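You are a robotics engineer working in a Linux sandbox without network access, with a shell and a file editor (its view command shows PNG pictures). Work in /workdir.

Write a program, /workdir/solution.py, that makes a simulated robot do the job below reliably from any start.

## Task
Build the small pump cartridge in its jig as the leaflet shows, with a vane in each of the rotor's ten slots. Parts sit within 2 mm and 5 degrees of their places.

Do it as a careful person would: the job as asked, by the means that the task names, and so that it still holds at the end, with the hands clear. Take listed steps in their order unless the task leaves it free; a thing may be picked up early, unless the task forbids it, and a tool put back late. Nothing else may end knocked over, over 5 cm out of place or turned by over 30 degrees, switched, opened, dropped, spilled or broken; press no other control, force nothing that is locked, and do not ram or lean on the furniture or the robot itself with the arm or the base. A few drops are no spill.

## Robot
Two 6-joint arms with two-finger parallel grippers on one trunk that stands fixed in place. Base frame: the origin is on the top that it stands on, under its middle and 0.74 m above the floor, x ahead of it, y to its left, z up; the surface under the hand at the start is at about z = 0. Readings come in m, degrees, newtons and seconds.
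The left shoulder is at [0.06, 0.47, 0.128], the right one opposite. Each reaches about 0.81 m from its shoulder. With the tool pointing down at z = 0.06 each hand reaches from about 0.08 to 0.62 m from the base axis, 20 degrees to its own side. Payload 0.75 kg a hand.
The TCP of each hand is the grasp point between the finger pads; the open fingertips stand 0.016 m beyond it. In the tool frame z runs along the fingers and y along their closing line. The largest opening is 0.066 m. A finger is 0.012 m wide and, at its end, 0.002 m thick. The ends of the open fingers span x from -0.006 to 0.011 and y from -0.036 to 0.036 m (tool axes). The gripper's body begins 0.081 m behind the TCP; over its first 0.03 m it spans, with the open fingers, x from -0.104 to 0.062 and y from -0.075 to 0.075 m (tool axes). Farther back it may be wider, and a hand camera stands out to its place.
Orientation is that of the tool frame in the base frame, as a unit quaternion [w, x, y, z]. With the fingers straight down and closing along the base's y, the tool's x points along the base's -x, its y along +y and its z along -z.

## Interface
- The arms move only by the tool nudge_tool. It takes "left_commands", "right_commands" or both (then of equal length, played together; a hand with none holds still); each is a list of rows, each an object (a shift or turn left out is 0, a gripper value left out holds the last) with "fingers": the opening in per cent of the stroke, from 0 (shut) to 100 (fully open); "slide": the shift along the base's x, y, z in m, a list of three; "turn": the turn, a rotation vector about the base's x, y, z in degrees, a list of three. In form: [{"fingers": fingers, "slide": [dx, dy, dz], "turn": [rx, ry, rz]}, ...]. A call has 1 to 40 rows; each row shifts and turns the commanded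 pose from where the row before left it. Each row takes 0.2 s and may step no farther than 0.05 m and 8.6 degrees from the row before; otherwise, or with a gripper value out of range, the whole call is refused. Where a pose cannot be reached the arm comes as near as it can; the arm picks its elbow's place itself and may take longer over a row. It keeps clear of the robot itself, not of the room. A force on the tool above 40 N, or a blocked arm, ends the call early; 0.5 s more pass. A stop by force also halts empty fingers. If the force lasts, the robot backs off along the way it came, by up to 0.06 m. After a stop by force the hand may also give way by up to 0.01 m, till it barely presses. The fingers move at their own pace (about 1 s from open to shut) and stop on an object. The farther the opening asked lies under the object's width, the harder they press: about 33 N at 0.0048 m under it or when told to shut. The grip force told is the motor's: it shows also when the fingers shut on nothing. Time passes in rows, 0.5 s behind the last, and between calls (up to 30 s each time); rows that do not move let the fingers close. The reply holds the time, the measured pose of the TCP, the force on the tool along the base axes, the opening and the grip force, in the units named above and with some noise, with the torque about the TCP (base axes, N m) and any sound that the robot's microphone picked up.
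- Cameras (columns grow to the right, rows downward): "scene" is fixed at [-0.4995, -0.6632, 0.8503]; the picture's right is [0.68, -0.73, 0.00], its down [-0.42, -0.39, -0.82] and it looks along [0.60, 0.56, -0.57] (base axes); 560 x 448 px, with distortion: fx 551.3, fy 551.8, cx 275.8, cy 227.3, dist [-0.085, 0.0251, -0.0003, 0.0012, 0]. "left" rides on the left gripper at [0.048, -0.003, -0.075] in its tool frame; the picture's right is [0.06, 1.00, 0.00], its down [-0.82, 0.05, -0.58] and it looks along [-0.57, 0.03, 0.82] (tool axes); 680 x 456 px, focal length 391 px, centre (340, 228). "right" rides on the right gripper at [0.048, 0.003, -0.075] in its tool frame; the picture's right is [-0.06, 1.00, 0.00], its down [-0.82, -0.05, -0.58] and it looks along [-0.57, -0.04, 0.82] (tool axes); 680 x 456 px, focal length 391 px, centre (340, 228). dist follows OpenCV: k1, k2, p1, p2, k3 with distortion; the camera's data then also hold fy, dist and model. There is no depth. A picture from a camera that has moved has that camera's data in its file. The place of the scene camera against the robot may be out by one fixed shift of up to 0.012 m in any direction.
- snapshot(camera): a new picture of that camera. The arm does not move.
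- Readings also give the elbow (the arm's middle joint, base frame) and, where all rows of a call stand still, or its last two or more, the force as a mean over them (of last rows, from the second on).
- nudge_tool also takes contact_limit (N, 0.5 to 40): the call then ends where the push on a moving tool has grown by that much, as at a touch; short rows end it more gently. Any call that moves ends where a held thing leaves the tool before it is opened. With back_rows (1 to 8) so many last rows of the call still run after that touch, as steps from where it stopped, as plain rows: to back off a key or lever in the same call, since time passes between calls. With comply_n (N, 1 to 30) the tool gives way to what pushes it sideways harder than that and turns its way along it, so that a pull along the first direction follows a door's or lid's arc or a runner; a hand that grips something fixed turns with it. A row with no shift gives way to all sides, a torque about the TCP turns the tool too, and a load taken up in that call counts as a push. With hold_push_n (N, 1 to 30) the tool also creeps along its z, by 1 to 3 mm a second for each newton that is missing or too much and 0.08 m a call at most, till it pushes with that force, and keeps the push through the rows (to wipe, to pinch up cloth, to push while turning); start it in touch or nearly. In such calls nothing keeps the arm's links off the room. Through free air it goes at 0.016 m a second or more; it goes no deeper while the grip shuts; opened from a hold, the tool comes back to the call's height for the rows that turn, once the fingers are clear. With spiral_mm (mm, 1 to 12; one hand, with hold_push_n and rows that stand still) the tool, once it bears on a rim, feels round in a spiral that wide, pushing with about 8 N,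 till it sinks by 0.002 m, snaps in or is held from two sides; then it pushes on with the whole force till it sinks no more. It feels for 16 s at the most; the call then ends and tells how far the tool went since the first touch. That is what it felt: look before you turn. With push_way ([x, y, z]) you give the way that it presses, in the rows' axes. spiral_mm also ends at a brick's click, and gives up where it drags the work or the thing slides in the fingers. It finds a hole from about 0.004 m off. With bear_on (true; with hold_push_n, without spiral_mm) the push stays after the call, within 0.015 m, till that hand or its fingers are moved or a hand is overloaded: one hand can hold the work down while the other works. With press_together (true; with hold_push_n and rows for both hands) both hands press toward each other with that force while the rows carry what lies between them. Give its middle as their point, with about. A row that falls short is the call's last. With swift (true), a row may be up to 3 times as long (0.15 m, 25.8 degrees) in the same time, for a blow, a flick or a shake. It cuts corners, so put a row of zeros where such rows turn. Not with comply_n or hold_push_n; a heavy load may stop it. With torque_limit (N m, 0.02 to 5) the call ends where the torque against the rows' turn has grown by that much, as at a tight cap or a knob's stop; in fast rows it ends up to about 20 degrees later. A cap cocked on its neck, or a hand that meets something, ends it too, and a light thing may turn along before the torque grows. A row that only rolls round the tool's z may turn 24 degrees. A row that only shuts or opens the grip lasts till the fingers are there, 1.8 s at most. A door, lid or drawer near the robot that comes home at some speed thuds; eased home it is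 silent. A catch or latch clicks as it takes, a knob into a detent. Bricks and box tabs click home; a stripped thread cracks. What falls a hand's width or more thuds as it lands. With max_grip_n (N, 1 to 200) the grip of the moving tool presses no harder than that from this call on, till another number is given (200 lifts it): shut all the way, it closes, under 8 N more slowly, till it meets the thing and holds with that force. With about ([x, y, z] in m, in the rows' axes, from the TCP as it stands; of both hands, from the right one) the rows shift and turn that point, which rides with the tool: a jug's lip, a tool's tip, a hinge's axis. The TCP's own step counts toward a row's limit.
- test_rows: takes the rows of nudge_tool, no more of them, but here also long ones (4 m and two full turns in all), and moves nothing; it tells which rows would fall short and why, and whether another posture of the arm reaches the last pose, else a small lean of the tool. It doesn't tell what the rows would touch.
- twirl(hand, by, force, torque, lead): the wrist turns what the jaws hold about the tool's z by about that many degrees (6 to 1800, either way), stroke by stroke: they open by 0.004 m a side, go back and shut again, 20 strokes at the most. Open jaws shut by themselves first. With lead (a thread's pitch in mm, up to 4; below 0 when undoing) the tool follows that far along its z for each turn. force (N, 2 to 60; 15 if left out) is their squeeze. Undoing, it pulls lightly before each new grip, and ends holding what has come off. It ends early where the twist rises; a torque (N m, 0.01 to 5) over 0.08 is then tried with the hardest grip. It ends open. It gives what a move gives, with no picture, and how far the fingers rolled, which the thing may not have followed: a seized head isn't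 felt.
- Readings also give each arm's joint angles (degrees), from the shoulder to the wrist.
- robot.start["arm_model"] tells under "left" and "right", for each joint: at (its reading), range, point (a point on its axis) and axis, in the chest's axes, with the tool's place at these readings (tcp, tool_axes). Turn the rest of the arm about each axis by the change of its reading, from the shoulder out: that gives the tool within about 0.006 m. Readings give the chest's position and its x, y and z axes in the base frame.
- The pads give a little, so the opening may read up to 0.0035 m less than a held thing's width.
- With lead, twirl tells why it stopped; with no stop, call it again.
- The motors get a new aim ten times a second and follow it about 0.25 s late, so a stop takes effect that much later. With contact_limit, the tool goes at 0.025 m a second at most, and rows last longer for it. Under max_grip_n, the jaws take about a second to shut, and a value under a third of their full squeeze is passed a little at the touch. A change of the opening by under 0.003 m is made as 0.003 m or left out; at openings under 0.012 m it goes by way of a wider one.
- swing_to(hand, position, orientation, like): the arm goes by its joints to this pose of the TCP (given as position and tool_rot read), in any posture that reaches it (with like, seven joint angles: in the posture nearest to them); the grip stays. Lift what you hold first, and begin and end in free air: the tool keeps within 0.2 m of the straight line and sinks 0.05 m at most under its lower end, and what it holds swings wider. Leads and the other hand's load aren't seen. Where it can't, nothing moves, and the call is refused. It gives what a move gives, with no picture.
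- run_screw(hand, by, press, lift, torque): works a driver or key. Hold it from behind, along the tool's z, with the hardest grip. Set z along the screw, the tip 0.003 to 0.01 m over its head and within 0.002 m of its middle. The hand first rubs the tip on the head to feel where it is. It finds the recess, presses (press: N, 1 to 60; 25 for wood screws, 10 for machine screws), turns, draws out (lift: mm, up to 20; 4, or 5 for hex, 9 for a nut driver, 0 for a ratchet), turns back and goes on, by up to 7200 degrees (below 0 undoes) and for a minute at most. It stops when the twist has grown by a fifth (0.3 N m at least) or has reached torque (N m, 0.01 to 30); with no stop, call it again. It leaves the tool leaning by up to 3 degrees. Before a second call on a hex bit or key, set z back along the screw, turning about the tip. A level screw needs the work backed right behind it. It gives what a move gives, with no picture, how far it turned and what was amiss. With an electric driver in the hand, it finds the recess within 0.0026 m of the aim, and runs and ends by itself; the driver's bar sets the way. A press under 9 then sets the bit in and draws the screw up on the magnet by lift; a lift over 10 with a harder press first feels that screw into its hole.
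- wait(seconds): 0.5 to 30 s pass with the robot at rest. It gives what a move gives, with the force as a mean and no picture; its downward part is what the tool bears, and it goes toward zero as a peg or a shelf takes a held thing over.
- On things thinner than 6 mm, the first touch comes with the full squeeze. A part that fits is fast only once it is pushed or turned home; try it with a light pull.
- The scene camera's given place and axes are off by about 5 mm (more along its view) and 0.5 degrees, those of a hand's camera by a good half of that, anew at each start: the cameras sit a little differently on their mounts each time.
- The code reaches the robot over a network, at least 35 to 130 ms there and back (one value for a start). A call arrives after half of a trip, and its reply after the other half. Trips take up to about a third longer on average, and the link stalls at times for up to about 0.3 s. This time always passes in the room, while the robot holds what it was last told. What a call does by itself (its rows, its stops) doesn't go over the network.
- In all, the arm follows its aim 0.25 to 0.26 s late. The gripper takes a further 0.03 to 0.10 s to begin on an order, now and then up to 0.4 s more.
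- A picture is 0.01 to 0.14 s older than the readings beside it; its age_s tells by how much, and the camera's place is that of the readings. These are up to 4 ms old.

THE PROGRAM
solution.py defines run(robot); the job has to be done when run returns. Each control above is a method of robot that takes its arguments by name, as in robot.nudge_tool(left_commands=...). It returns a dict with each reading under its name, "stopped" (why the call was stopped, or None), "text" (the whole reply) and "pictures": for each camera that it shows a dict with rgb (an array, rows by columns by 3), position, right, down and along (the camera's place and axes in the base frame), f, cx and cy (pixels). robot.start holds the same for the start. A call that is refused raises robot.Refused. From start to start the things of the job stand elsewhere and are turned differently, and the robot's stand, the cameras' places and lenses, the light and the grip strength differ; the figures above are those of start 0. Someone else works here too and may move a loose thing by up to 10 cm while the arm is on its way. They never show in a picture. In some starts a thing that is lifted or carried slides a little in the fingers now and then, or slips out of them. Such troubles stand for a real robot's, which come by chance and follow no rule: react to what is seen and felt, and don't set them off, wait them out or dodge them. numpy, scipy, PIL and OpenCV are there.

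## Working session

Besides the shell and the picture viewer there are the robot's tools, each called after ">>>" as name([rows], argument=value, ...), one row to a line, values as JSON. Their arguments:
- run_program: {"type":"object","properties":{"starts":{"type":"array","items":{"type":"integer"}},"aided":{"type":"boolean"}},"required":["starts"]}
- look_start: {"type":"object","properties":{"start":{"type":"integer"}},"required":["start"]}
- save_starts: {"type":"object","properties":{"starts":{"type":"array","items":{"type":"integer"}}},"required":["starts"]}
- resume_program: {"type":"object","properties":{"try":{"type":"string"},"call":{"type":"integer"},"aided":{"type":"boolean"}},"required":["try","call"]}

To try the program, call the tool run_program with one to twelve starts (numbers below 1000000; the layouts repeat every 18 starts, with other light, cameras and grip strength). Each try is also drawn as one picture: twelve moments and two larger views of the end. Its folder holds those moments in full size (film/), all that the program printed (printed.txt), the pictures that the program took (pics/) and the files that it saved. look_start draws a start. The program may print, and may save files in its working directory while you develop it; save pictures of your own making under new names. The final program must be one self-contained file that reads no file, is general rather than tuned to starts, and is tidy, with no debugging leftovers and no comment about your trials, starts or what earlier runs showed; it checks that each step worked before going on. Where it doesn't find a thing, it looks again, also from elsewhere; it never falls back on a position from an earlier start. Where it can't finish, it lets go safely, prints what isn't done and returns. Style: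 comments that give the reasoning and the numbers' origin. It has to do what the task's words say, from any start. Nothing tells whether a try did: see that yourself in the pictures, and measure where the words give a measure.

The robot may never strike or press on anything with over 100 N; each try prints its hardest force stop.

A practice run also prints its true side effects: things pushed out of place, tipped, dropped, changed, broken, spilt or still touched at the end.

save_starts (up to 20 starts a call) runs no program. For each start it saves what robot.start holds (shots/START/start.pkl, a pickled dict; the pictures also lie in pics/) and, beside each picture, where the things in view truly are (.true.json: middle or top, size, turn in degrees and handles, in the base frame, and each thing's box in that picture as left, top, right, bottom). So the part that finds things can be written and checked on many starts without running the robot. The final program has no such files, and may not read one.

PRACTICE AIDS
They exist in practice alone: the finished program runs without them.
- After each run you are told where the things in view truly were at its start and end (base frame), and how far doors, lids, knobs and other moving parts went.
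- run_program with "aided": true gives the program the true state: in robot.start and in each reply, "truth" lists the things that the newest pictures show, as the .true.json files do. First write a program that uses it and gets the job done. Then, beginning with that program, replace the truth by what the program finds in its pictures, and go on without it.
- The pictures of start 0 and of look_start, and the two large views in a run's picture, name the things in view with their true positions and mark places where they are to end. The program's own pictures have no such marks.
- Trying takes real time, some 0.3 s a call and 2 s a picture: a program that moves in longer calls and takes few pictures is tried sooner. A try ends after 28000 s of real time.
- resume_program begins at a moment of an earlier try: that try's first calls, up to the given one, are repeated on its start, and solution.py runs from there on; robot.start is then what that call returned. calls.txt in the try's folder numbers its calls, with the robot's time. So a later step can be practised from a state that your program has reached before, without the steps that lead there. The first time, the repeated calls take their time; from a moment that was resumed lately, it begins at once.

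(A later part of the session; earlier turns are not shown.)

```bash
cd /workdir && cat dev/x16.py && cat dev/x7.py && cat dev/t47.py && cat dev/sum.sh
```

```text
# drop survey: every vane is let go somewhere on its way; views and truth are saved
class Proxy:
    def __init__(s,r): s.r=r;s.start=r.start;s.Refused=r.Refused
    def nudge_tool(s,**k):
        if 'inject' in DEV:
            rows=next(iter(k.values()));rows[min(DEV.pop('inject'),len(rows)-1)]['fingers']=20.0
        return s.r.nudge_tool(**k)
    def snapshot(s,**k):
        r=s.r.snapshot(**k);DEV['truth']=r.get('truth',[]);return r
def _drop_play(self, twists, opening=None, rest=1):
    if self.holding and self.holding<4 and opening is None and DROP['left'] > 0 and len(twists):
        DROP['t']-=len(twists)
        if DROP['t']<0:
            n=len(twists)+DROP['t'];DROP['left']-=1;DEV['inject']=n;self.holding=0.0
            _play2(self,list(twists[:n+3]),None,2)
            print('DROP vane',PT(self.pose),'jig',PT(self.jig))
            raise Slip('it slipped out of the fingers')
    return _play2(self, twists, opening, rest)
Arm.play=_drop_play
def odd(): return [t for t in DEV['truth'] if t['name']=='small vane' and (t['tilt']>12 or not (0.019<t['centre'][2]<0.023 or abs(t['centre'][2]-.049)<.002))]
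def run(robot):
    try:
        b=Assembler(Proxy(robot));DEV['verbose']=0
        b.survey([JIG,ROTOR,RING,COVER,BLOCK]);b.build_in('rotor');b.build_in('ring');b.count_slots(b.active)
        st=b.choose_station();b.ready(st.arm);b.count_pockets(st.arm);st=b.choose_station();arm=st.arm;b.ready(arm)
        known=[];recs=[]
        for k in range(10):
            if not b.stock: break
            DROP.update(left=1,t=DROP['rng'].randrange(5,38))
            try: b.fit_vane(arm,b.choose_move(st))
            except Slip: pass
            except Trouble as e: print('trouble',e);b.active.let_go(40);break
            else: continue
            point=arm.pose[:3,3]*[1,1,0];arm.let_go(40);ns=[];new=None
            def fresh():
                return [t for t in odd() if all(norm(np.array(t['centre'])-c)>0.003 for c in known)]
            for v in b.views_of(arm,point,(220,250)):
                ns.append((v.n,odd()));new=new or fresh()
            if new:
                t=new[0];known+= [np.array(t['centre']) for t in new];print('TRUTH',{k:v for k,v in t.items() if k!='box'})
                for v in b.views_of(arm,np.array(t['centre'])*1000+[0,0,arm.jig[2,3]],(160,160)): ns.append((v.n,odd()))
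            else: print('TRUTH none')
            recs.append(dict(point=point,views=ns,truth=new[0] if new else None,places=dict(b.places),stock=set(b.stock),built={k:v[1] for k,v in b.built.items()},all=DEV['truth']))
            pickle.dump(recs,open('drops.pkl','wb'))
        print('DONE')
    except Exception: print(traceback.format_exc())

_bi,_fv,_sv=Assembler.build_in,Assembler.fit_vanes,Assembler.survey
def _build_in(self,name):
    DEV['b']=self;_bi(self,name)
    if name=='ring': self.active.play([]);save_state(self,'ringed')
    if name=='cover': self.active.play([]);save_state(self,'covered')
def _fit_vanes(self): _fv(self);self.active.play([]);save_state(self,'vaned')
def _survey(self,shapes):
    DEV['b']=self;DEV['verbose']=0;_sv(self,shapes);DEV['verbose']=1;print({k:P(v) for k,v in self.places.items() if 'base' not in k})
Assembler.build_in,Assembler.fit_vanes,Assembler.survey=_build_in,_fit_vanes,_survey
_run=run
def run(robot):
    try: _run(robot);print('DONE time',DEV['b'].active.reply['time_s'],time.process_time())
    except Exception: print(traceback.format_exc())
from t44 import *
def job(a):
    run,i,r=a;b=cell(r);V=[view(run,n) for n,T in r['views']];t=time.time();point=r['point'];jig=r['places']['jig']
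    off=jig[:3,3]-np.array([round((jig[0,3]-20)/50)*50+20,round(jig[1,3]/50)*50,0])
    rim=[v.without_rims(("foot","block"),b.bodies()) for v in V[:2]];out=[]
    for w,shapes in [([v],[LYING]) for v in V[:2]]+[(rim,PROPPED)]:
        L=b.strays_in(w,point,shapes);o=[]
        for rank,(shape,place) in enumerate(L):
            d=norm((apply(place,shape.edges[:,:3].mean(0))-off-np.array(r['truth']['centre'])*1000)*[1,1,.5])
            if d<16:
                c=[V[k].find(shape,place,8,ON_ITS_BED if shape is LYING else ON_A_PROP,8,b.bodies()) for k in (2,3)]
                o.append('%d:%s %.2f%s %.2f%s'%(rank,NM[[s is shape for s in SHAPES].index(True)],c[0].score,'+-'[not is_vane(V[2],shape,c[0],GOOD)],c[1].score,'+-'[not is_vane(V[3],shape,c[1],GOOD)]))
        out.append('(%d) '%len(L)+(o[0] if o else '-'))
    return '%s %s %d | %s | %.0fs'%(cls(r['truth']),run[9:],r['views'][0][0],' | '.join(out),time.time()-t)
if __name__=='__main__':
    J=[(os.path.basename(d),i,r) for d in sorted(glob.glob('/workdir/runs/055_*')) for i,r in enumerate(pickle.load(open(d+'/drops.pkl','rb')))]
    J=[j for j in J if j[2]['truth'] and len(j[2]['views'])==4 and (cls(j[2]['truth'])!='flat' or j[1] in (0,))]
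    with mp.Pool(2) as p:
        for l in p.imap(job,J): print(l,flush=True)
#!/bin/sh
for d in /workdir/runs/$1_start*; do echo "== $(basename $d) $(grep -c '!!' $d/log.txt) stops, $(grep -c '^VANE' $d/log.txt) picks, $(grep -c '  entry' $d/log.txt) entries"; grep -h 'left the tool\|^DROP\|^TRUTH\|EMPTY\|^Not done\|^TRIM\|^SQUARE\|^RESCUE\|^CLEAR\|^The \|^A vane\|DONE\|Trouble\|Slip\|Error\|Stopped\|STATION' $d/log.txt | grep -v 'raise ' | cut -c1-150 | uniq -c | cut -c6-; done
```

```bash
cd /workdir && cat src/a_head.py src/b_shapes.py src/c_vision.py
```

```text
"""Builds the small pump cartridge: rotor, cam ring, ten vanes, inlet cover.

Lengths are in mm and angles in degrees; poses are 4x4 matrices in the base frame.
"""
import copy
from collections import namedtuple
from contextlib import contextmanager
from itertools import product, starmap

import cv2
import numpy as np
from scipy.optimize import least_squares
from scipy.spatial.transform import Rotation

UP = np.array([0.0, 0.0, 1.0])


class Trouble(Exception):
    """A step that could not be done."""


class Slip(Trouble):
    """What a hand held has left it."""


class Halt(Trouble):
    """A move was ended by force. The command then falls back to where the arm is, and a loaded arm sags."""


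@contextmanager
def tolerating(subject):
    """Tells what went wrong and goes on, so that the caller can try again."""
    try:
        yield
    except Trouble as trouble:
        print(f"{subject}: {trouble}.")


# ---------------------------------------------------------------- poses

def rot(vector):
    """Rotation matrix of a rotation vector in degrees."""
    return cv2.Rodrigues(np.radians(np.asarray(vector, float)))[0]


def rotvec(matrix):
    return Rotation.from_matrix(matrix[:3, :3]).as_rotvec(degrees=True)


def pose(place=(0, 0, 0), axes=None):
    T = np.eye(4)
    T[:3, 3] = place
    if axes is not None:
        T[:3, :3] = axes
    return T


def level(place, yaw):
    """An upright pose."""
    return pose(place, rot(UP * yaw))


def inv(T):
    return pose(-T[:3, :3].T @ T[:3, 3], T[:3, :3].T)


def apply(T, points):
    return np.asarray(points, float) @ T[:3, :3].T + T[:3, 3]


def nudged(T, twist):
    """T shifted by twist[:3] and turned about its own origin by twist[3:], along the outer axes."""
    return pose(T[:3, 3] + twist[:3], rot(twist[3:]) @ T[:3, :3])


def twist_to(T, goal):
    """The twist with which nudged() takes T to goal."""
    return np.r_[goal[:3, 3] - T[:3, 3], rotvec(goal[:3, :3] @ T[:3, :3].T)]


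def raised(T, height):
    return pose(T[:3, 3] + UP * height, T[:3, :3])


def at_height(T, height):
    return raised(T, height - T[2, 3])


def backed(T, height):
    """A tool pose drawn back along the fingers till it is that much higher. However the tool
    leans, what lay between them then stays in its camera's picture."""
    return T @ pose(UP * height / T[2, 2])


def upright(T):
    return level(T[:3, 3], yaw_of(T))


def yaw_of(T):
    return np.degrees(np.arctan2(T[1, 0] - T[0, 1], T[0, 0] + T[1, 1]))


def tilt_of(T):
    return np.degrees(np.arccos(np.clip(T[2, 2], -1, 1)))


def wrap(angle, period=360.0):
    return (angle + period / 2) % period - period / 2


def polar(radius, angle, z=0.0):
    return np.array([radius * np.cos(np.radians(angle)), radius * np.sin(np.radians(angle)), z])


def bearing(vector):
    return np.degrees(np.arctan2(vector[1], vector[0]))


def norm(vector):
    return float(np.linalg.norm(vector))


def unit(vectors):
    return vectors / np.maximum(np.linalg.norm(vectors, axis=-1, keepdims=True), 1e-9)


def pointing_down(yaw, lean=0.0):
    """Tool axes with the fingers down. The camera then looks along the bearing yaw;
    a positive lean swings the fingertips back under it, so that it looks more steeply."""
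    return rot(UP * yaw) @ rot([0, 180 + lean, 0])


# ---------------------------------------------------------------- what the things look like
# All sizes were measured in close pictures from many sides. Each thing has its origin in
# the middle of its underside; x runs through the dowel pins (or their holes, or a slot).

JIG_TOP = 14.0
PLATE_TOP = 32.0
SHAFT_TOP = 73.0
PIN_TOP = 75.0
PIN_X = 38.8
BODY = 34.0                       # height of the rotor, the ring and the vanes
STACK_TOP = PLATE_TOP + BODY
ROTOR_RADIUS = 31.0
SLOT_PITCH = 36.0
SLOT_FOOT = 20.7                  # radius at which a slot begins
RING_RADIUS = 46.0
RING_BORE = (31.7, 34.5)          # half axes of the cam
BOSS_RADIUS, BOSS_TOP = 18.3, 28.0
VANE_WIDTH, VANE_THICKNESS = 9.6, 2.8
BLOCK_TOP, POCKET_DEPTH = 16.0, 12.0
POCKETS = [np.array([x, y, BLOCK_TOP - POCKET_DEPTH]) for x in (-19.0, 19.0) for y in (-60.0, -30.0, 0.0, 30.0, 60.0)]
BOLT_HOLES = [polar(40.0, angle)[:2] for angle in (48, 132, 228, 312)]
PIN_HOLES = [(-PIN_X, 0.0), (PIN_X, 0.0)]
FINGERTIP = np.array([3.5, 0.0, 15.3])   # middle of the pads' end, in the tool frame

# edges: rows of (point, tangent, dark), where dark is 1 if the left side is the darker one,
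#     -1 if the right side is, and 0 if that depends on the light
# posts: upright cylinders (x, y, radius, from z, to z), whose outline depends on the viewer
# solid: tells which points lie inside, so that hidden edges are left out
# faces: heights of the edges that are seen from anywhere above, used in searching
# period: the turn after which the thing looks the same
# layer: how far from one of those heights an edge may lie and still be searched there
Shape = namedtuple("Shape", "name edges posts solid faces period layer", defaults=[0.0])


def cam_radius(angle):
    return 1 / norm(polar(1, angle)[:2] / RING_BORE)


def arc(radius, z, centre=(0, 0), span=(0, 360), dark=0, spacing=2.0):
    """Edge samples on a level circle or ellipse, anticlockwise."""
    a, b = np.broadcast_to(radius, 2)
    count = max(3, int(np.radians(span[1] - span[0]) * a / spacing))
    t = np.radians(span[0] + (span[1] - span[0]) * (np.arange(count) + 0.5) / count)
    points = np.c_[centre[0] + a * np.cos(t), centre[1] + b * np.sin(t), np.full(count, z)]
    return np.c_[points, unit(np.c_[-a * np.sin(t), b * np.cos(t), 0 * t]), np.full(count, dark)]


def line(start, end, dark=0, spacing=2.0):
    start, way = np.array(start, float), np.subtract(end, start)
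    count = max(2, int(norm(way) / spacing))
    points = start + np.outer((np.arange(count) + 0.5) / count, way)
    return np.c_[points, np.tile(unit(way), (count, 1)), np.full(count, dark)]


def rectangle(half_x, half_y, z, corner, dark=0, spacing=2.0):
    """The four sides of a level rectangle without its corners, anticlockwise."""
    sides = [line([half_x, corner - half_y, z], [half_x, half_y - corner, z], dark, spacing),
             line([half_x - corner, half_y, z], [corner - half_x, half_y, z], dark, spacing)]
    return repeated(sides, (0, 180))


def moved(edges, T):
    return np.c_[apply(T, edges[:, :3]), edges[:, 3:6] @ T[:3, :3].T, edges[:, 6]]


def repeated(pieces, angles):
    return np.vstack([moved(np.vstack(pieces), level((0, 0, 0), angle)) for angle in angles])


def in_post(points, radius, top, centre=(0, 0), bottom=-1.0):
    """Solids are kept 0.3 mm small, so that they do not hide their own edges."""
    x, y, z = np.moveaxis(points, -1, 0)
    return (np.hypot(x - centre[0], y - centre[1]) < radius - 0.3) & (z > bottom) & (z < top - 0.3)


def in_box(points, half_x, half_y, top):
    x, y, z = np.moveaxis(points, -1, 0)
    return (abs(x) < half_x - 0.3) & (abs(y) < half_y - 0.3) & (z > 0.3) & (z < top - 0.3)


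def plate_shape():
    port = [arc(34.3, PLATE_TOP, span=(25, 65), dark=1), arc(31.3, PLATE_TOP, span=(25, 65), dark=-1),
            arc(1.5, PLATE_TOP, polar(32.8, 64.9), (95, 215), dark=1),
            arc(1.5, PLATE_TOP, polar(32.8, 25.1), (235, 355), dark=1)]
    edges = [arc(45.66, PLATE_TOP, spacing=3), arc(6.24, SHAFT_TOP), repeated(port, (0, 90, 180, 270))]
    edges += [arc(2.08, PLATE_TOP, hole, dark=1, spacing=1.3) for hole in BOLT_HOLES]
    edges += [arc(1.6, PIN_TOP, pin, spacing=1.2) for pin in PIN_HOLES]
    posts = [(0, 0, 8.64, PLATE_TOP + 3, SHAFT_TOP - 3)]
    posts += [(x, y, 2.41, PLATE_TOP + 3, PIN_TOP - 2) for x, y in PIN_HOLES]

    def solid(p):
        return (in_post(p, RING_RADIUS - 0.3, PLATE_TOP) | in_post(p, 8.4, SHAFT_TOP - 1)
                | in_post(abs(p), 2.2, PIN_TOP - 1, PIN_HOLES[1]))
    return Shape("plate", np.vstack(edges), posts, solid, (PLATE_TOP,), 180)


def foot_shape():
    return Shape("foot", rectangle(51.7, 64.7, JIG_TOP, corner=12), [], lambda p: in_box(p, 51.7, 64.7, JIG_TOP),
                 (JIG_TOP,), 180)


def jig_shape():
    """The plate with the jig's foot. The plate can turn in it, so this is only for finding it."""
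    return PLATE._replace(name="jig", edges=np.vstack([PLATE.edges, FOOT.edges[::2]]), faces=(JIG_TOP, PLATE_TOP))


def rotor_shape():
    half = 1.9
    sector = [arc(30.65, BODY, span=(5, 31)), arc(ROTOR_RADIUS, 0, span=(5, 31), spacing=4),
              line([SLOT_FOOT, 1.4, BODY], [SLOT_FOOT, -1.4, BODY], spacing=0.9),
              line([SLOT_FOOT + 0.7, -half, BODY], [30, -half, BODY], spacing=1.2),
              line([30, half, BODY], [SLOT_FOOT + 0.7, half, BODY], spacing=1.2)]
    edges = np.vstack([arc(9.5, BODY), repeated(sector, np.arange(10) * SLOT_PITCH)])
    return Shape("rotor", edges, [(0, 0, ROTOR_RADIUS, 2, BODY - 2)],
                 lambda p: in_post(p, ROTOR_RADIUS - 0.3, BODY), (BODY,), SLOT_PITCH)


def ring_shape():
    edges = [arc(45.6, BODY, spacing=3), arc(RING_RADIUS, 0, spacing=5),
             arc((32.4, 35.15), BODY, spacing=3), arc(RING_BORE, 0, spacing=5)]
    edges += [arc(2.8, BODY, hole, dark=1, spacing=1.2) for hole in BOLT_HOLES + PIN_HOLES]

    def solid(p):
        in_bore = np.hypot(p[..., 0] / RING_BORE[0], p[..., 1] / RING_BORE[1]) < 1.02
        return in_post(p, RING_RADIUS - 0.3, BODY) & ~in_bore
    return Shape("ring", np.vstack(edges), [(0, 0, RING_RADIUS, 2, BODY - 2)], solid, (BODY,), 180)


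def filled_ring_shape():
    """The ring round the rotor: the gap between them is nearly black, and hides the bore's wall."""
    edges = [arc(45.6, BODY, spacing=3), arc(RING_RADIUS, 0, spacing=5), arc((31.9, 34.7), BODY - 0.5, dark=1)]
    edges += [arc(2.4, BODY - 0.4, hole, dark=1, spacing=1.2) for hole in BOLT_HOLES]
    edges += [arc(2.8, BODY, hole, spacing=1.2) for hole in PIN_HOLES]
    return RING._replace(edges=np.vstack(edges), solid=lambda p: in_post(p, RING_RADIUS - 0.3, BODY - 0.8))


def cover_shape():
    top, notch_x, notch_y = 12.0, 13.8, 34.7
    half = [arc(45.7, top, span=(-70, 70), spacing=3), arc(RING_RADIUS, 0, span=(-70, 70), spacing=5),
            line([-12, notch_y, top], [12, notch_y, top])]
    half += [line([x, notch_y + 0.5, top], [x, 43, top], spacing=1.4) for x in (-notch_x, notch_x)]
    edges = [repeated(half, (0, 180)), arc(BOSS_RADIUS - 0.3, BOSS_TOP, spacing=3),
             arc(BOSS_RADIUS, top, spacing=4), arc(11.0, BOSS_TOP, spacing=3), arc(9.0, BOSS_TOP, spacing=3)]
    edges += [arc(2.8, top, hole, dark=1, spacing=1.2) for hole in BOLT_HOLES + PIN_HOLES]

    def solid(p):
        in_notch = (abs(p[..., 0]) < notch_x + 0.3) & (abs(p[..., 1]) > notch_y - 0.3)
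        return in_post(p, RING_RADIUS - 0.3, top) & ~in_notch | in_post(p, BOSS_RADIUS - 0.3, BOSS_TOP)
    return Shape("cover", np.vstack(edges), [(0, 0, BOSS_RADIUS, top + 1, BOSS_TOP - 1)], solid,
                 (top, BOSS_TOP), 180)


def block_shape():
    mouth = rectangle(5.75, 2.5, BLOCK_TOP, corner=0.6)
    edges = [rectangle(36, 77, BLOCK_TOP, corner=7, spacing=3), rectangle(36, 77, 0, corner=7, dark=1, spacing=4)]
    edges += [moved(mouth, pose([x, y, 0])) for x, y, _ in POCKETS]
    return Shape("block", np.vstack(edges), [], lambda p: in_box(p, 36, 77, BLOCK_TOP), (BLOCK_TOP,), 180)


def vane_shape(length, width):
    x, y = length / 2, width / 2
    edges = [rectangle(x, y, z, corner=0.4, spacing=0.6) for z in (0, BODY)]
    edges += [line([i, j, 1], [i, j, BODY - 1], spacing=1.5) for i in (-x, x) for j in (-y, y)]
    return Shape("vane", np.vstack(edges), [], lambda p: in_box(p, x, y, BODY), (BODY,), 180)


def lying_shape():
    """A vane on its face. Its ends get as many samples as its sides, or any two long edges would pass for it."""
    x, y, top = BODY / 2, VANE_WIDTH / 2 - 0.2, VANE_THICKNESS
    ends = [line([x, 0.6 - y, z], [x, y - 0.6, z], spacing=0.4) for z in (0, top)]
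    sides = [line([x - 0.6, y, z], [0.6 - x, y, z], spacing=1.5) for z in (0, top)]
    return Shape("vane", repeated(ends + sides, (0, 180)), [], lambda p: in_box(p, x, y, top), (top,), 180)


def propped_shape(turn, period):
    """A vane tipped over from standing on its end."""
    T = pose(axes=rot(turn)) @ pose(-UP * BODY / 2)
    heights = apply(T, VANE.edges[:, :3])[:, 2]
    T, top = raised(T, -heights.min()), np.ptp(heights)
    faces, step = np.linspace(0, top, int(top / 3) + 2, retstep=True)
    return Shape("vane", moved(VANE.edges, T), [], lambda p: VANE.solid(apply(inv(T), p)), faces, period, step / 2)


def combined(bodies):
    """One shape for upright bodies (shape, pose) that sit on each other, the uppermost last."""
    edges = np.vstack([moved(shape.edges, T) for shape, T in bodies])
    posts = [(*apply(T, [x, y, 0])[:2], radius, low + T[2, 3], high + T[2, 3])
             for shape, T in bodies for x, y, radius, low, high in shape.posts]
    top, seat = bodies[-1]
    return Shape("jig", edges, posts, lambda p: np.any([shape.solid(apply(inv(T), p)) for shape, T in bodies], 0),
                 tuple(z + seat[2, 3] for z in top.faces), 180)


def finger_corners(opening, side):
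    """Corners of a finger's outline as its own camera sees it, in the tool frame."""
    corners = np.array([[-17.93, 4.56, -30.0], [-1.52, 0, 15.3], [8.48, 0, 15.3], [8.48, 1.55, 15.3],
                        [14.39, 15.33, -15.0]])
    return (corners + [0, opening / 2, 0]) * [1, side, 1]


def finger_shape(opening):
    edges = []
    for side in (-1, 1):
        corners = finger_corners(opening, side)
        for a, b, spacing in zip(corners, corners[1:], (1.6, 0.6, 0.5, 1.2)):
            edges.append(line(a + 0.12 * (b - a), b - 0.12 * (b - a), dark=-side, spacing=spacing))
    return Shape("fingers", np.vstack(edges), [], lambda p: np.zeros(p.shape[:-1], bool), (), 360)


PLATE, FOOT, ROTOR, RING, COVER = plate_shape(), foot_shape(), rotor_shape(), ring_shape(), cover_shape()
JIG, FILLED_RING, BLOCK = jig_shape(), filled_ring_shape(), block_shape()
# The fingers close along a vane's y: on its faces, or, where it has to be picked up, on its edges.
VANE, EDGEWISE = vane_shape(VANE_WIDTH, VANE_THICKNESS), vane_shape(VANE_THICKNESS, VANE_WIDTH)
LYING = lying_shape()
# A fallen vane may also stand on its edge or its end, or lean on the shaft, the jig's foot or the block.
PROPPED = [propped_shape([0, 90, 0], 180), propped_shape([0, 0, 0], 180),
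           propped_shape([74, 0, 0], 360), propped_shape([58, 0, 0], 360)]


# ---------------------------------------------------------------- finding things in a picture

Sighting = namedtuple("Sighting", "pose score seen")   # score: how well the edges agree, 0 to 1
# How many pixels to each side a fit looks for an edge, round by round; WIDE may start 4 mm off.
NARROW, WIDE = (6, 4, 3, 2, 2), (16, 12, 8, 6, 4, 3, 2, 2)


def best_of(shape, sightings):
    """One that is mostly hidden counts for less."""
    return max(sightings, key=lambda s: s.score * min(1.0, s.seen / (0.4 * len(shape.edges))),
               default=Sighting(None, 0.0, 0))


def has_room(shape, T, others):
    """Whether a thing could lie so, rather than in the bench or in other bodies."""
    core = apply(T, shape.edges[:, :3] * [0.97, 0.97, 0.6] + UP * 0.2 * shape.faces[-1])
    return core[:, 2].min() > -5 and all(other.solid(apply(inv(place), core)).mean() < 0.2 for other, place in others)


class View:
    """A picture from a hand's camera, with the pose of that camera."""

    def __init__(self, picture, tool, mount, opening):
        self.rgb = picture["rgb"].astype(np.float32)
        self.smooth = cv2.GaussianBlur(self.rgb, (0, 0), 0.7)
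        self.focal = picture["f"]
        self.middle = np.array([picture["cx"], picture["cy"]]) - 0.5
        self.size = np.array(self.rgb.shape[1::-1])
        self.tool, self.mount = tool, mount
        self.free = np.ones(self.rgb.shape[:2], np.uint8)
        if opening is not None:
            self.mask_fingers(opening)

    @property
    def camera(self):
        return self.tool @ self.mount

    def foreseen(self, tool):
        """The same view from another pose of the tool, to tell what would be seen from there."""
        view = copy.copy(self)
        view.tool = tool
        return view

    def mask_fingers(self, opening):
        """Each finger hides a wedge, and its carriage all that lies beside and below that."""
        for side in (-1, 1):
            corners = finger_corners(opening, side)
            outline = self.project(apply(self.tool, corners))
            root = outline[-2] + 1.9 * (outline[-1] - outline[-2])
            outward = 900 * unit(self.project(apply(self.tool, corners[-1] + [0, side, 0])) - outline[-1])
            polygon = np.vstack([outline[1] + 3 * (outline[0] - outline[1]), outline[1:-1], root,
                                 root + outward, root + outward + [0, 900]])
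            cv2.fillPoly(self.free, [np.round(polygon).astype(np.int32)], 0)
        self.free = cv2.erode(self.free, np.ones((5, 5), np.uint8))

    def without_rims(self, names, bodies):
        """The same view, blind within 5 pixels of the outer edges of the bodies with these names."""
        view = copy.copy(self)
        view.free = self.free.copy()
        for shape, T in bodies:
            if shape.name in names:
                T = self.fit(shape, T, [5, 5, 3, 0.5, 0.5, 3], bodies, WIDE).pose
                points, pixels, _, _ = self.outline(shape, T, bodies)
                for pixel in pixels[~shape.solid(points * [1.1, 1.1, 0] + UP)]:
                    cv2.circle(view.free, np.round(pixel).astype(int).tolist(), 5, 0, -1)
        return view

    def project(self, points):
        local = apply(inv(self.camera), points)
        return local[..., :2] / np.maximum(local[..., 2:], 1.0) * self.focal + self.middle

    def shows(self, pixels, border=3):
        inside = ((pixels > border) & (pixels < self.size - 1 - border)).all(-1)
        column, row = np.moveaxis(np.clip(pixels, 0, self.size - 1).astype(int), -1, 0)
        return inside & (self.free[row, column] > 0)

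    def colours(self, pixels, picture=None):
        pixels = pixels.astype(np.float32)
        return cv2.remap(self.smooth if picture is None else picture, pixels[..., 0], pixels[..., 1],
                         cv2.INTER_CUBIC, borderMode=cv2.BORDER_REPLICATE)

    def unhidden(self, points, bodies):
        """Which points have a clear line to the camera past the bodies (shape, pose)."""
        ways = unit(self.camera[:3, 3] - points)
        clear = self.shows(self.project(points))
        for shape, T in bodies:
            first = np.maximum(((apply(T, UP * 20) - points) * ways).sum(1) - 55, 0)
            rays = points[:, None] + (first[:, None] + np.r_[1.2, 2, 3, 4.5, 6:110:2])[..., None] * ways[:, None]
            clear[clear] = ~shape.solid(apply(inv(T), rays[clear])).any(1)
        return clear

    def outline(self, shape, T, others=()):
        """The edge samples that should be seen: their points in the thing's frame, their
        pixels, the direction to their left in the picture and their dark side."""
        edges = [shape.edges]
        eye = apply(inv(T), self.camera[:3, 3])
        for x, y, radius, low, high in shape.posts:
            way = eye[:2] - (x, y)
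            spread = np.degrees(np.arccos(min(1.0, radius / norm(way))))
            for angle in bearing(way) + np.array([-spread, spread]):
                foot = polar(radius, angle) + (x, y, 0)
                edges.append(line(foot + UP * low, foot + UP * high, spacing=3))
        edges = np.vstack(edges)
        edges = edges[self.unhidden(apply(T, edges[:, :3]), [(shape, T), *others])]
        pixels = self.project(apply(T, edges[:, :3]))
        along = unit(self.project(apply(T, edges[:, :3] + 0.1 * edges[:, 3:6])) - pixels)
        return edges[:, :3], pixels, along[:, ::-1] * [1, -1], edges[:, 6]

    def nearest_edges(self, pixels, normals, dark, reach):
        """Offset and contrast of the best edge within reach pixels across each sample."""
        across = np.arange(-reach - 1, reach + 1.01, 0.5)
        spots = pixels[:, None] + across[:, None] * normals[:, None]
        colours = self.colours(spots)
        slope = colours[:, 2:] - colours[:, :-2]
        contrast = np.linalg.norm(slope, axis=2) * (slope.sum(2) * dark[:, None] <= 0)
        before, here, after = contrast[:, :-2], contrast[:, 1:-1], contrast[:, 2:]
        across = across[2:-2]
        peaks = (here >= before) & (here >= after) & self.shows(spots[:, 2:-2], 1)
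        merit = np.sqrt(here) * peaks * np.exp(-0.5 * (across / (0.8 * reach)) ** 2)
        best = np.arange(len(pixels)), merit.argmax(1)
        bend = np.minimum(before[best] - 2 * here[best] + after[best], -1e-6)
        offset = across[best[1]] + 0.5 * np.clip(0.5 * (before[best] - after[best]) / bend, -0.5, 0.5)
        return offset, here[best] * (merit[best] > 0)

    def agreement(self, pixels, normals, dark):
        """The share of samples that lie on an edge of their own direction, less those across one."""
        offset, contrast = self.nearest_edges(pixels, normals, dark, 2.5)
        spots = pixels + offset[:, None] * normals
        along = normals[:, ::-1] * [1, -1]
        sides = self.colours(spots[:, None] + 0.5 * np.stack([along, -along], 1))
        lengthwise = ((sides[:, 0] - sides[:, 1]) ** 2).sum(1)
        straight = (contrast ** 2 - lengthwise) / (contrast ** 2 + lengthwise + 25)
        return float(np.mean(straight * np.exp(-0.5 * offset ** 2)))

    def fit(self, shape, guess, slack, others=(), reaches=NARROW):
        """Pulls a thing's outline onto the picture's edges. slack holds how far the pose may
        lie from the guess: along and about the guess's own x, y and z."""
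        T = guess
        stiffness = 1.0 / np.square(slack)
        for reach in reaches:
            points, pixels, normals, dark = self.outline(shape, T, others)
            if len(points) < 12:
                return Sighting(T, 0.0, 0)
            offset, contrast = self.nearest_edges(pixels, normals, dark, reach)
            found = pixels + offset[:, None] * normals
            trust = np.clip((contrast - 4) / 20, 0, 1)

            def misses(twist):
                return ((self.project(apply(guess @ nudged(np.eye(4), twist), points)) - found) * normals).sum(1)
            twist = twist_to(np.eye(4), inv(guess) @ T)
            miss = misses(twist)
            slopes = np.column_stack([(misses(twist + step) - miss) / 0.01 for step in 0.01 * np.eye(6)])
            change = np.zeros(6)
            for scale in (reach / 2, reach / 4, reach / 5):
                weighted = slopes.T * (trust / (1 + ((miss + slopes @ change) / scale) ** 2))
                change = -np.linalg.solve(weighted @ slopes + np.diag(stiffness), weighted @ miss + stiffness * twist)
            T = guess @ nudged(np.eye(4), twist + change)
        points, pixels, normals, dark = self.outline(shape, T, others)
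        if len(points) < 12:
            return Sighting(T, 0.0, 0)
        return Sighting(T, self.agreement(pixels, normals, dark), len(points))

    def edge_directions(self, frame, z, grid):
        """The picture as seen from straight above on one plane, reduced to the direction of
        its edges: a complex number of twice that angle, so that either polarity counts."""
        x, y = np.meshgrid(grid, grid)
        pixels = self.project(apply(frame, np.dstack([x, y, np.full(x.shape, z)])))
        distance = norm(apply(frame, UP * z) - self.camera[:3, 3])
        blurred = cv2.GaussianBlur(self.rgb, (0, 0), max(0.6, 0.45 * (grid[1] - grid[0]) * self.focal / distance))
        plan = self.colours(pixels, blurred)
        slope = (cv2.Sobel(plan, -1, 1, 0) + 1j * cv2.Sobel(plan, -1, 0, 1)) / 8
        shown = cv2.erode(self.shows(pixels).astype(np.uint8), np.ones((3, 3), np.uint8))
        return (slope ** 2).sum(2) / ((abs(slope) ** 2).sum(2) + 40) * shown

    def search(self, shape, frame, radius, yaws, count=1, cell=1.2):
        """The likeliest poses, each with its merit, of a thing that stands on the frame's plane
        within radius of its origin, by correlating edge directions."""
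        half = int((radius + np.hypot(*shape.edges[:, :2].T).max()) / cell) + 2
        size = cv2.getOptimalDFTSize(2 * half)
        grid = (np.arange(size) - half) * cell
        spectra = [np.fft.fft2(self.edge_directions(frame, z, grid)) for z in shape.faces]
        eye, scores = apply(inv(frame), self.camera[:3, 3]), []
        for yaw in yaws:
            total = 0
            for z, spectrum in zip(shape.faces, spectra):
                edges = moved(shape.edges[abs(shape.edges[:, 2] - z) <= shape.layer], level((0, 0, 0), yaw))
                kernel = np.zeros((size, size), np.complex64)
                column, row = np.round(edges[:, :2].T / cell).astype(int)
                ways = edges[:, 3:5] - edges[:, 5:6] * eye[:2] / (eye[2] - z)   # a rising edge runs away from the eye
                np.add.at(kernel, (row, column), -(unit(ways) @ [1, 1j]) ** 2)
                total = total + spectrum * np.fft.fft2(kernel).conj()
            scores.append(np.fft.ifft2(total).real)
        best, best_yaw = np.max(scores, 0), np.argmax(scores, 0)
        best[np.hypot(*np.meshgrid(grid, grid)) > radius] = 0
        poses = []
        for _ in range(count):
            row, column = np.unravel_index(best.argmax(), best.shape)
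            poses.append((best[row, column], frame @ level((grid[column], grid[row], 0), yaws[best_yaw[row, column]])))
            best[np.hypot(*np.meshgrid(grid - grid[column], grid - grid[row])) < 12] = 0
        return poses

    def find(self, shape, frame, radius, slack, yaw_range=180, others=(), count=1, cell=1.2, reaches=NARROW):
        """Search, then fit; the best sighting."""
        reach = min(yaw_range, shape.period / 2)
        yaws = np.linspace(-reach, reach, 2 * int(reach / 3.5) + 1)
        return best_of(shape, [self.fit(shape, guess, slack, others, reaches)
                               for _, guess in self.search(shape, frame, radius, yaws, count, cell)])

    def find_askew(self, shape, centre, radius, heights, others):
        """Finds a round part that may lie on something or lean on it. Its circles alone
        pick the likely heights and tilts; only for those is its turn searched."""
        circles = shape._replace(edges=repeated([shape.edges], np.arange(12) * shape.period / 12))
        tilts = [polar(tilt, 360 * i / count) for tilt, count in ((0, 1), (9, 6), (18, 10), (28, 14), (40, 16))
                 for i in range(count)]
        guesses = [guess for height in heights for tilt in tilts
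                   for guess in self.search(circles, pose((*centre[:2], height), rot(tilt)), radius, [0], 2, 2.0)]
        picked = []
        for _, guess in sorted(guesses, key=lambda pair: -pair[0]):
            # Seen edge-on, the top would pass for any straight line.
            facing = unit(self.camera[:3, 3] - apply(guess, UP * shape.faces[-1])) @ guess[:3, 2]
            if len(picked) < 20 and facing > 0.35 and has_room(shape, guess, others):
                picked += [guess] * (sum(norm((guess - T)[:3, 3]) < 20 for T in picked) < 5)
        sightings = [self.find(shape, T, 4, [10, 10, 15, 10, 10, 10], others=others) for T in picked]
        return best_of(shape, [s for s in sightings if has_room(shape, s.pose, others)])
```

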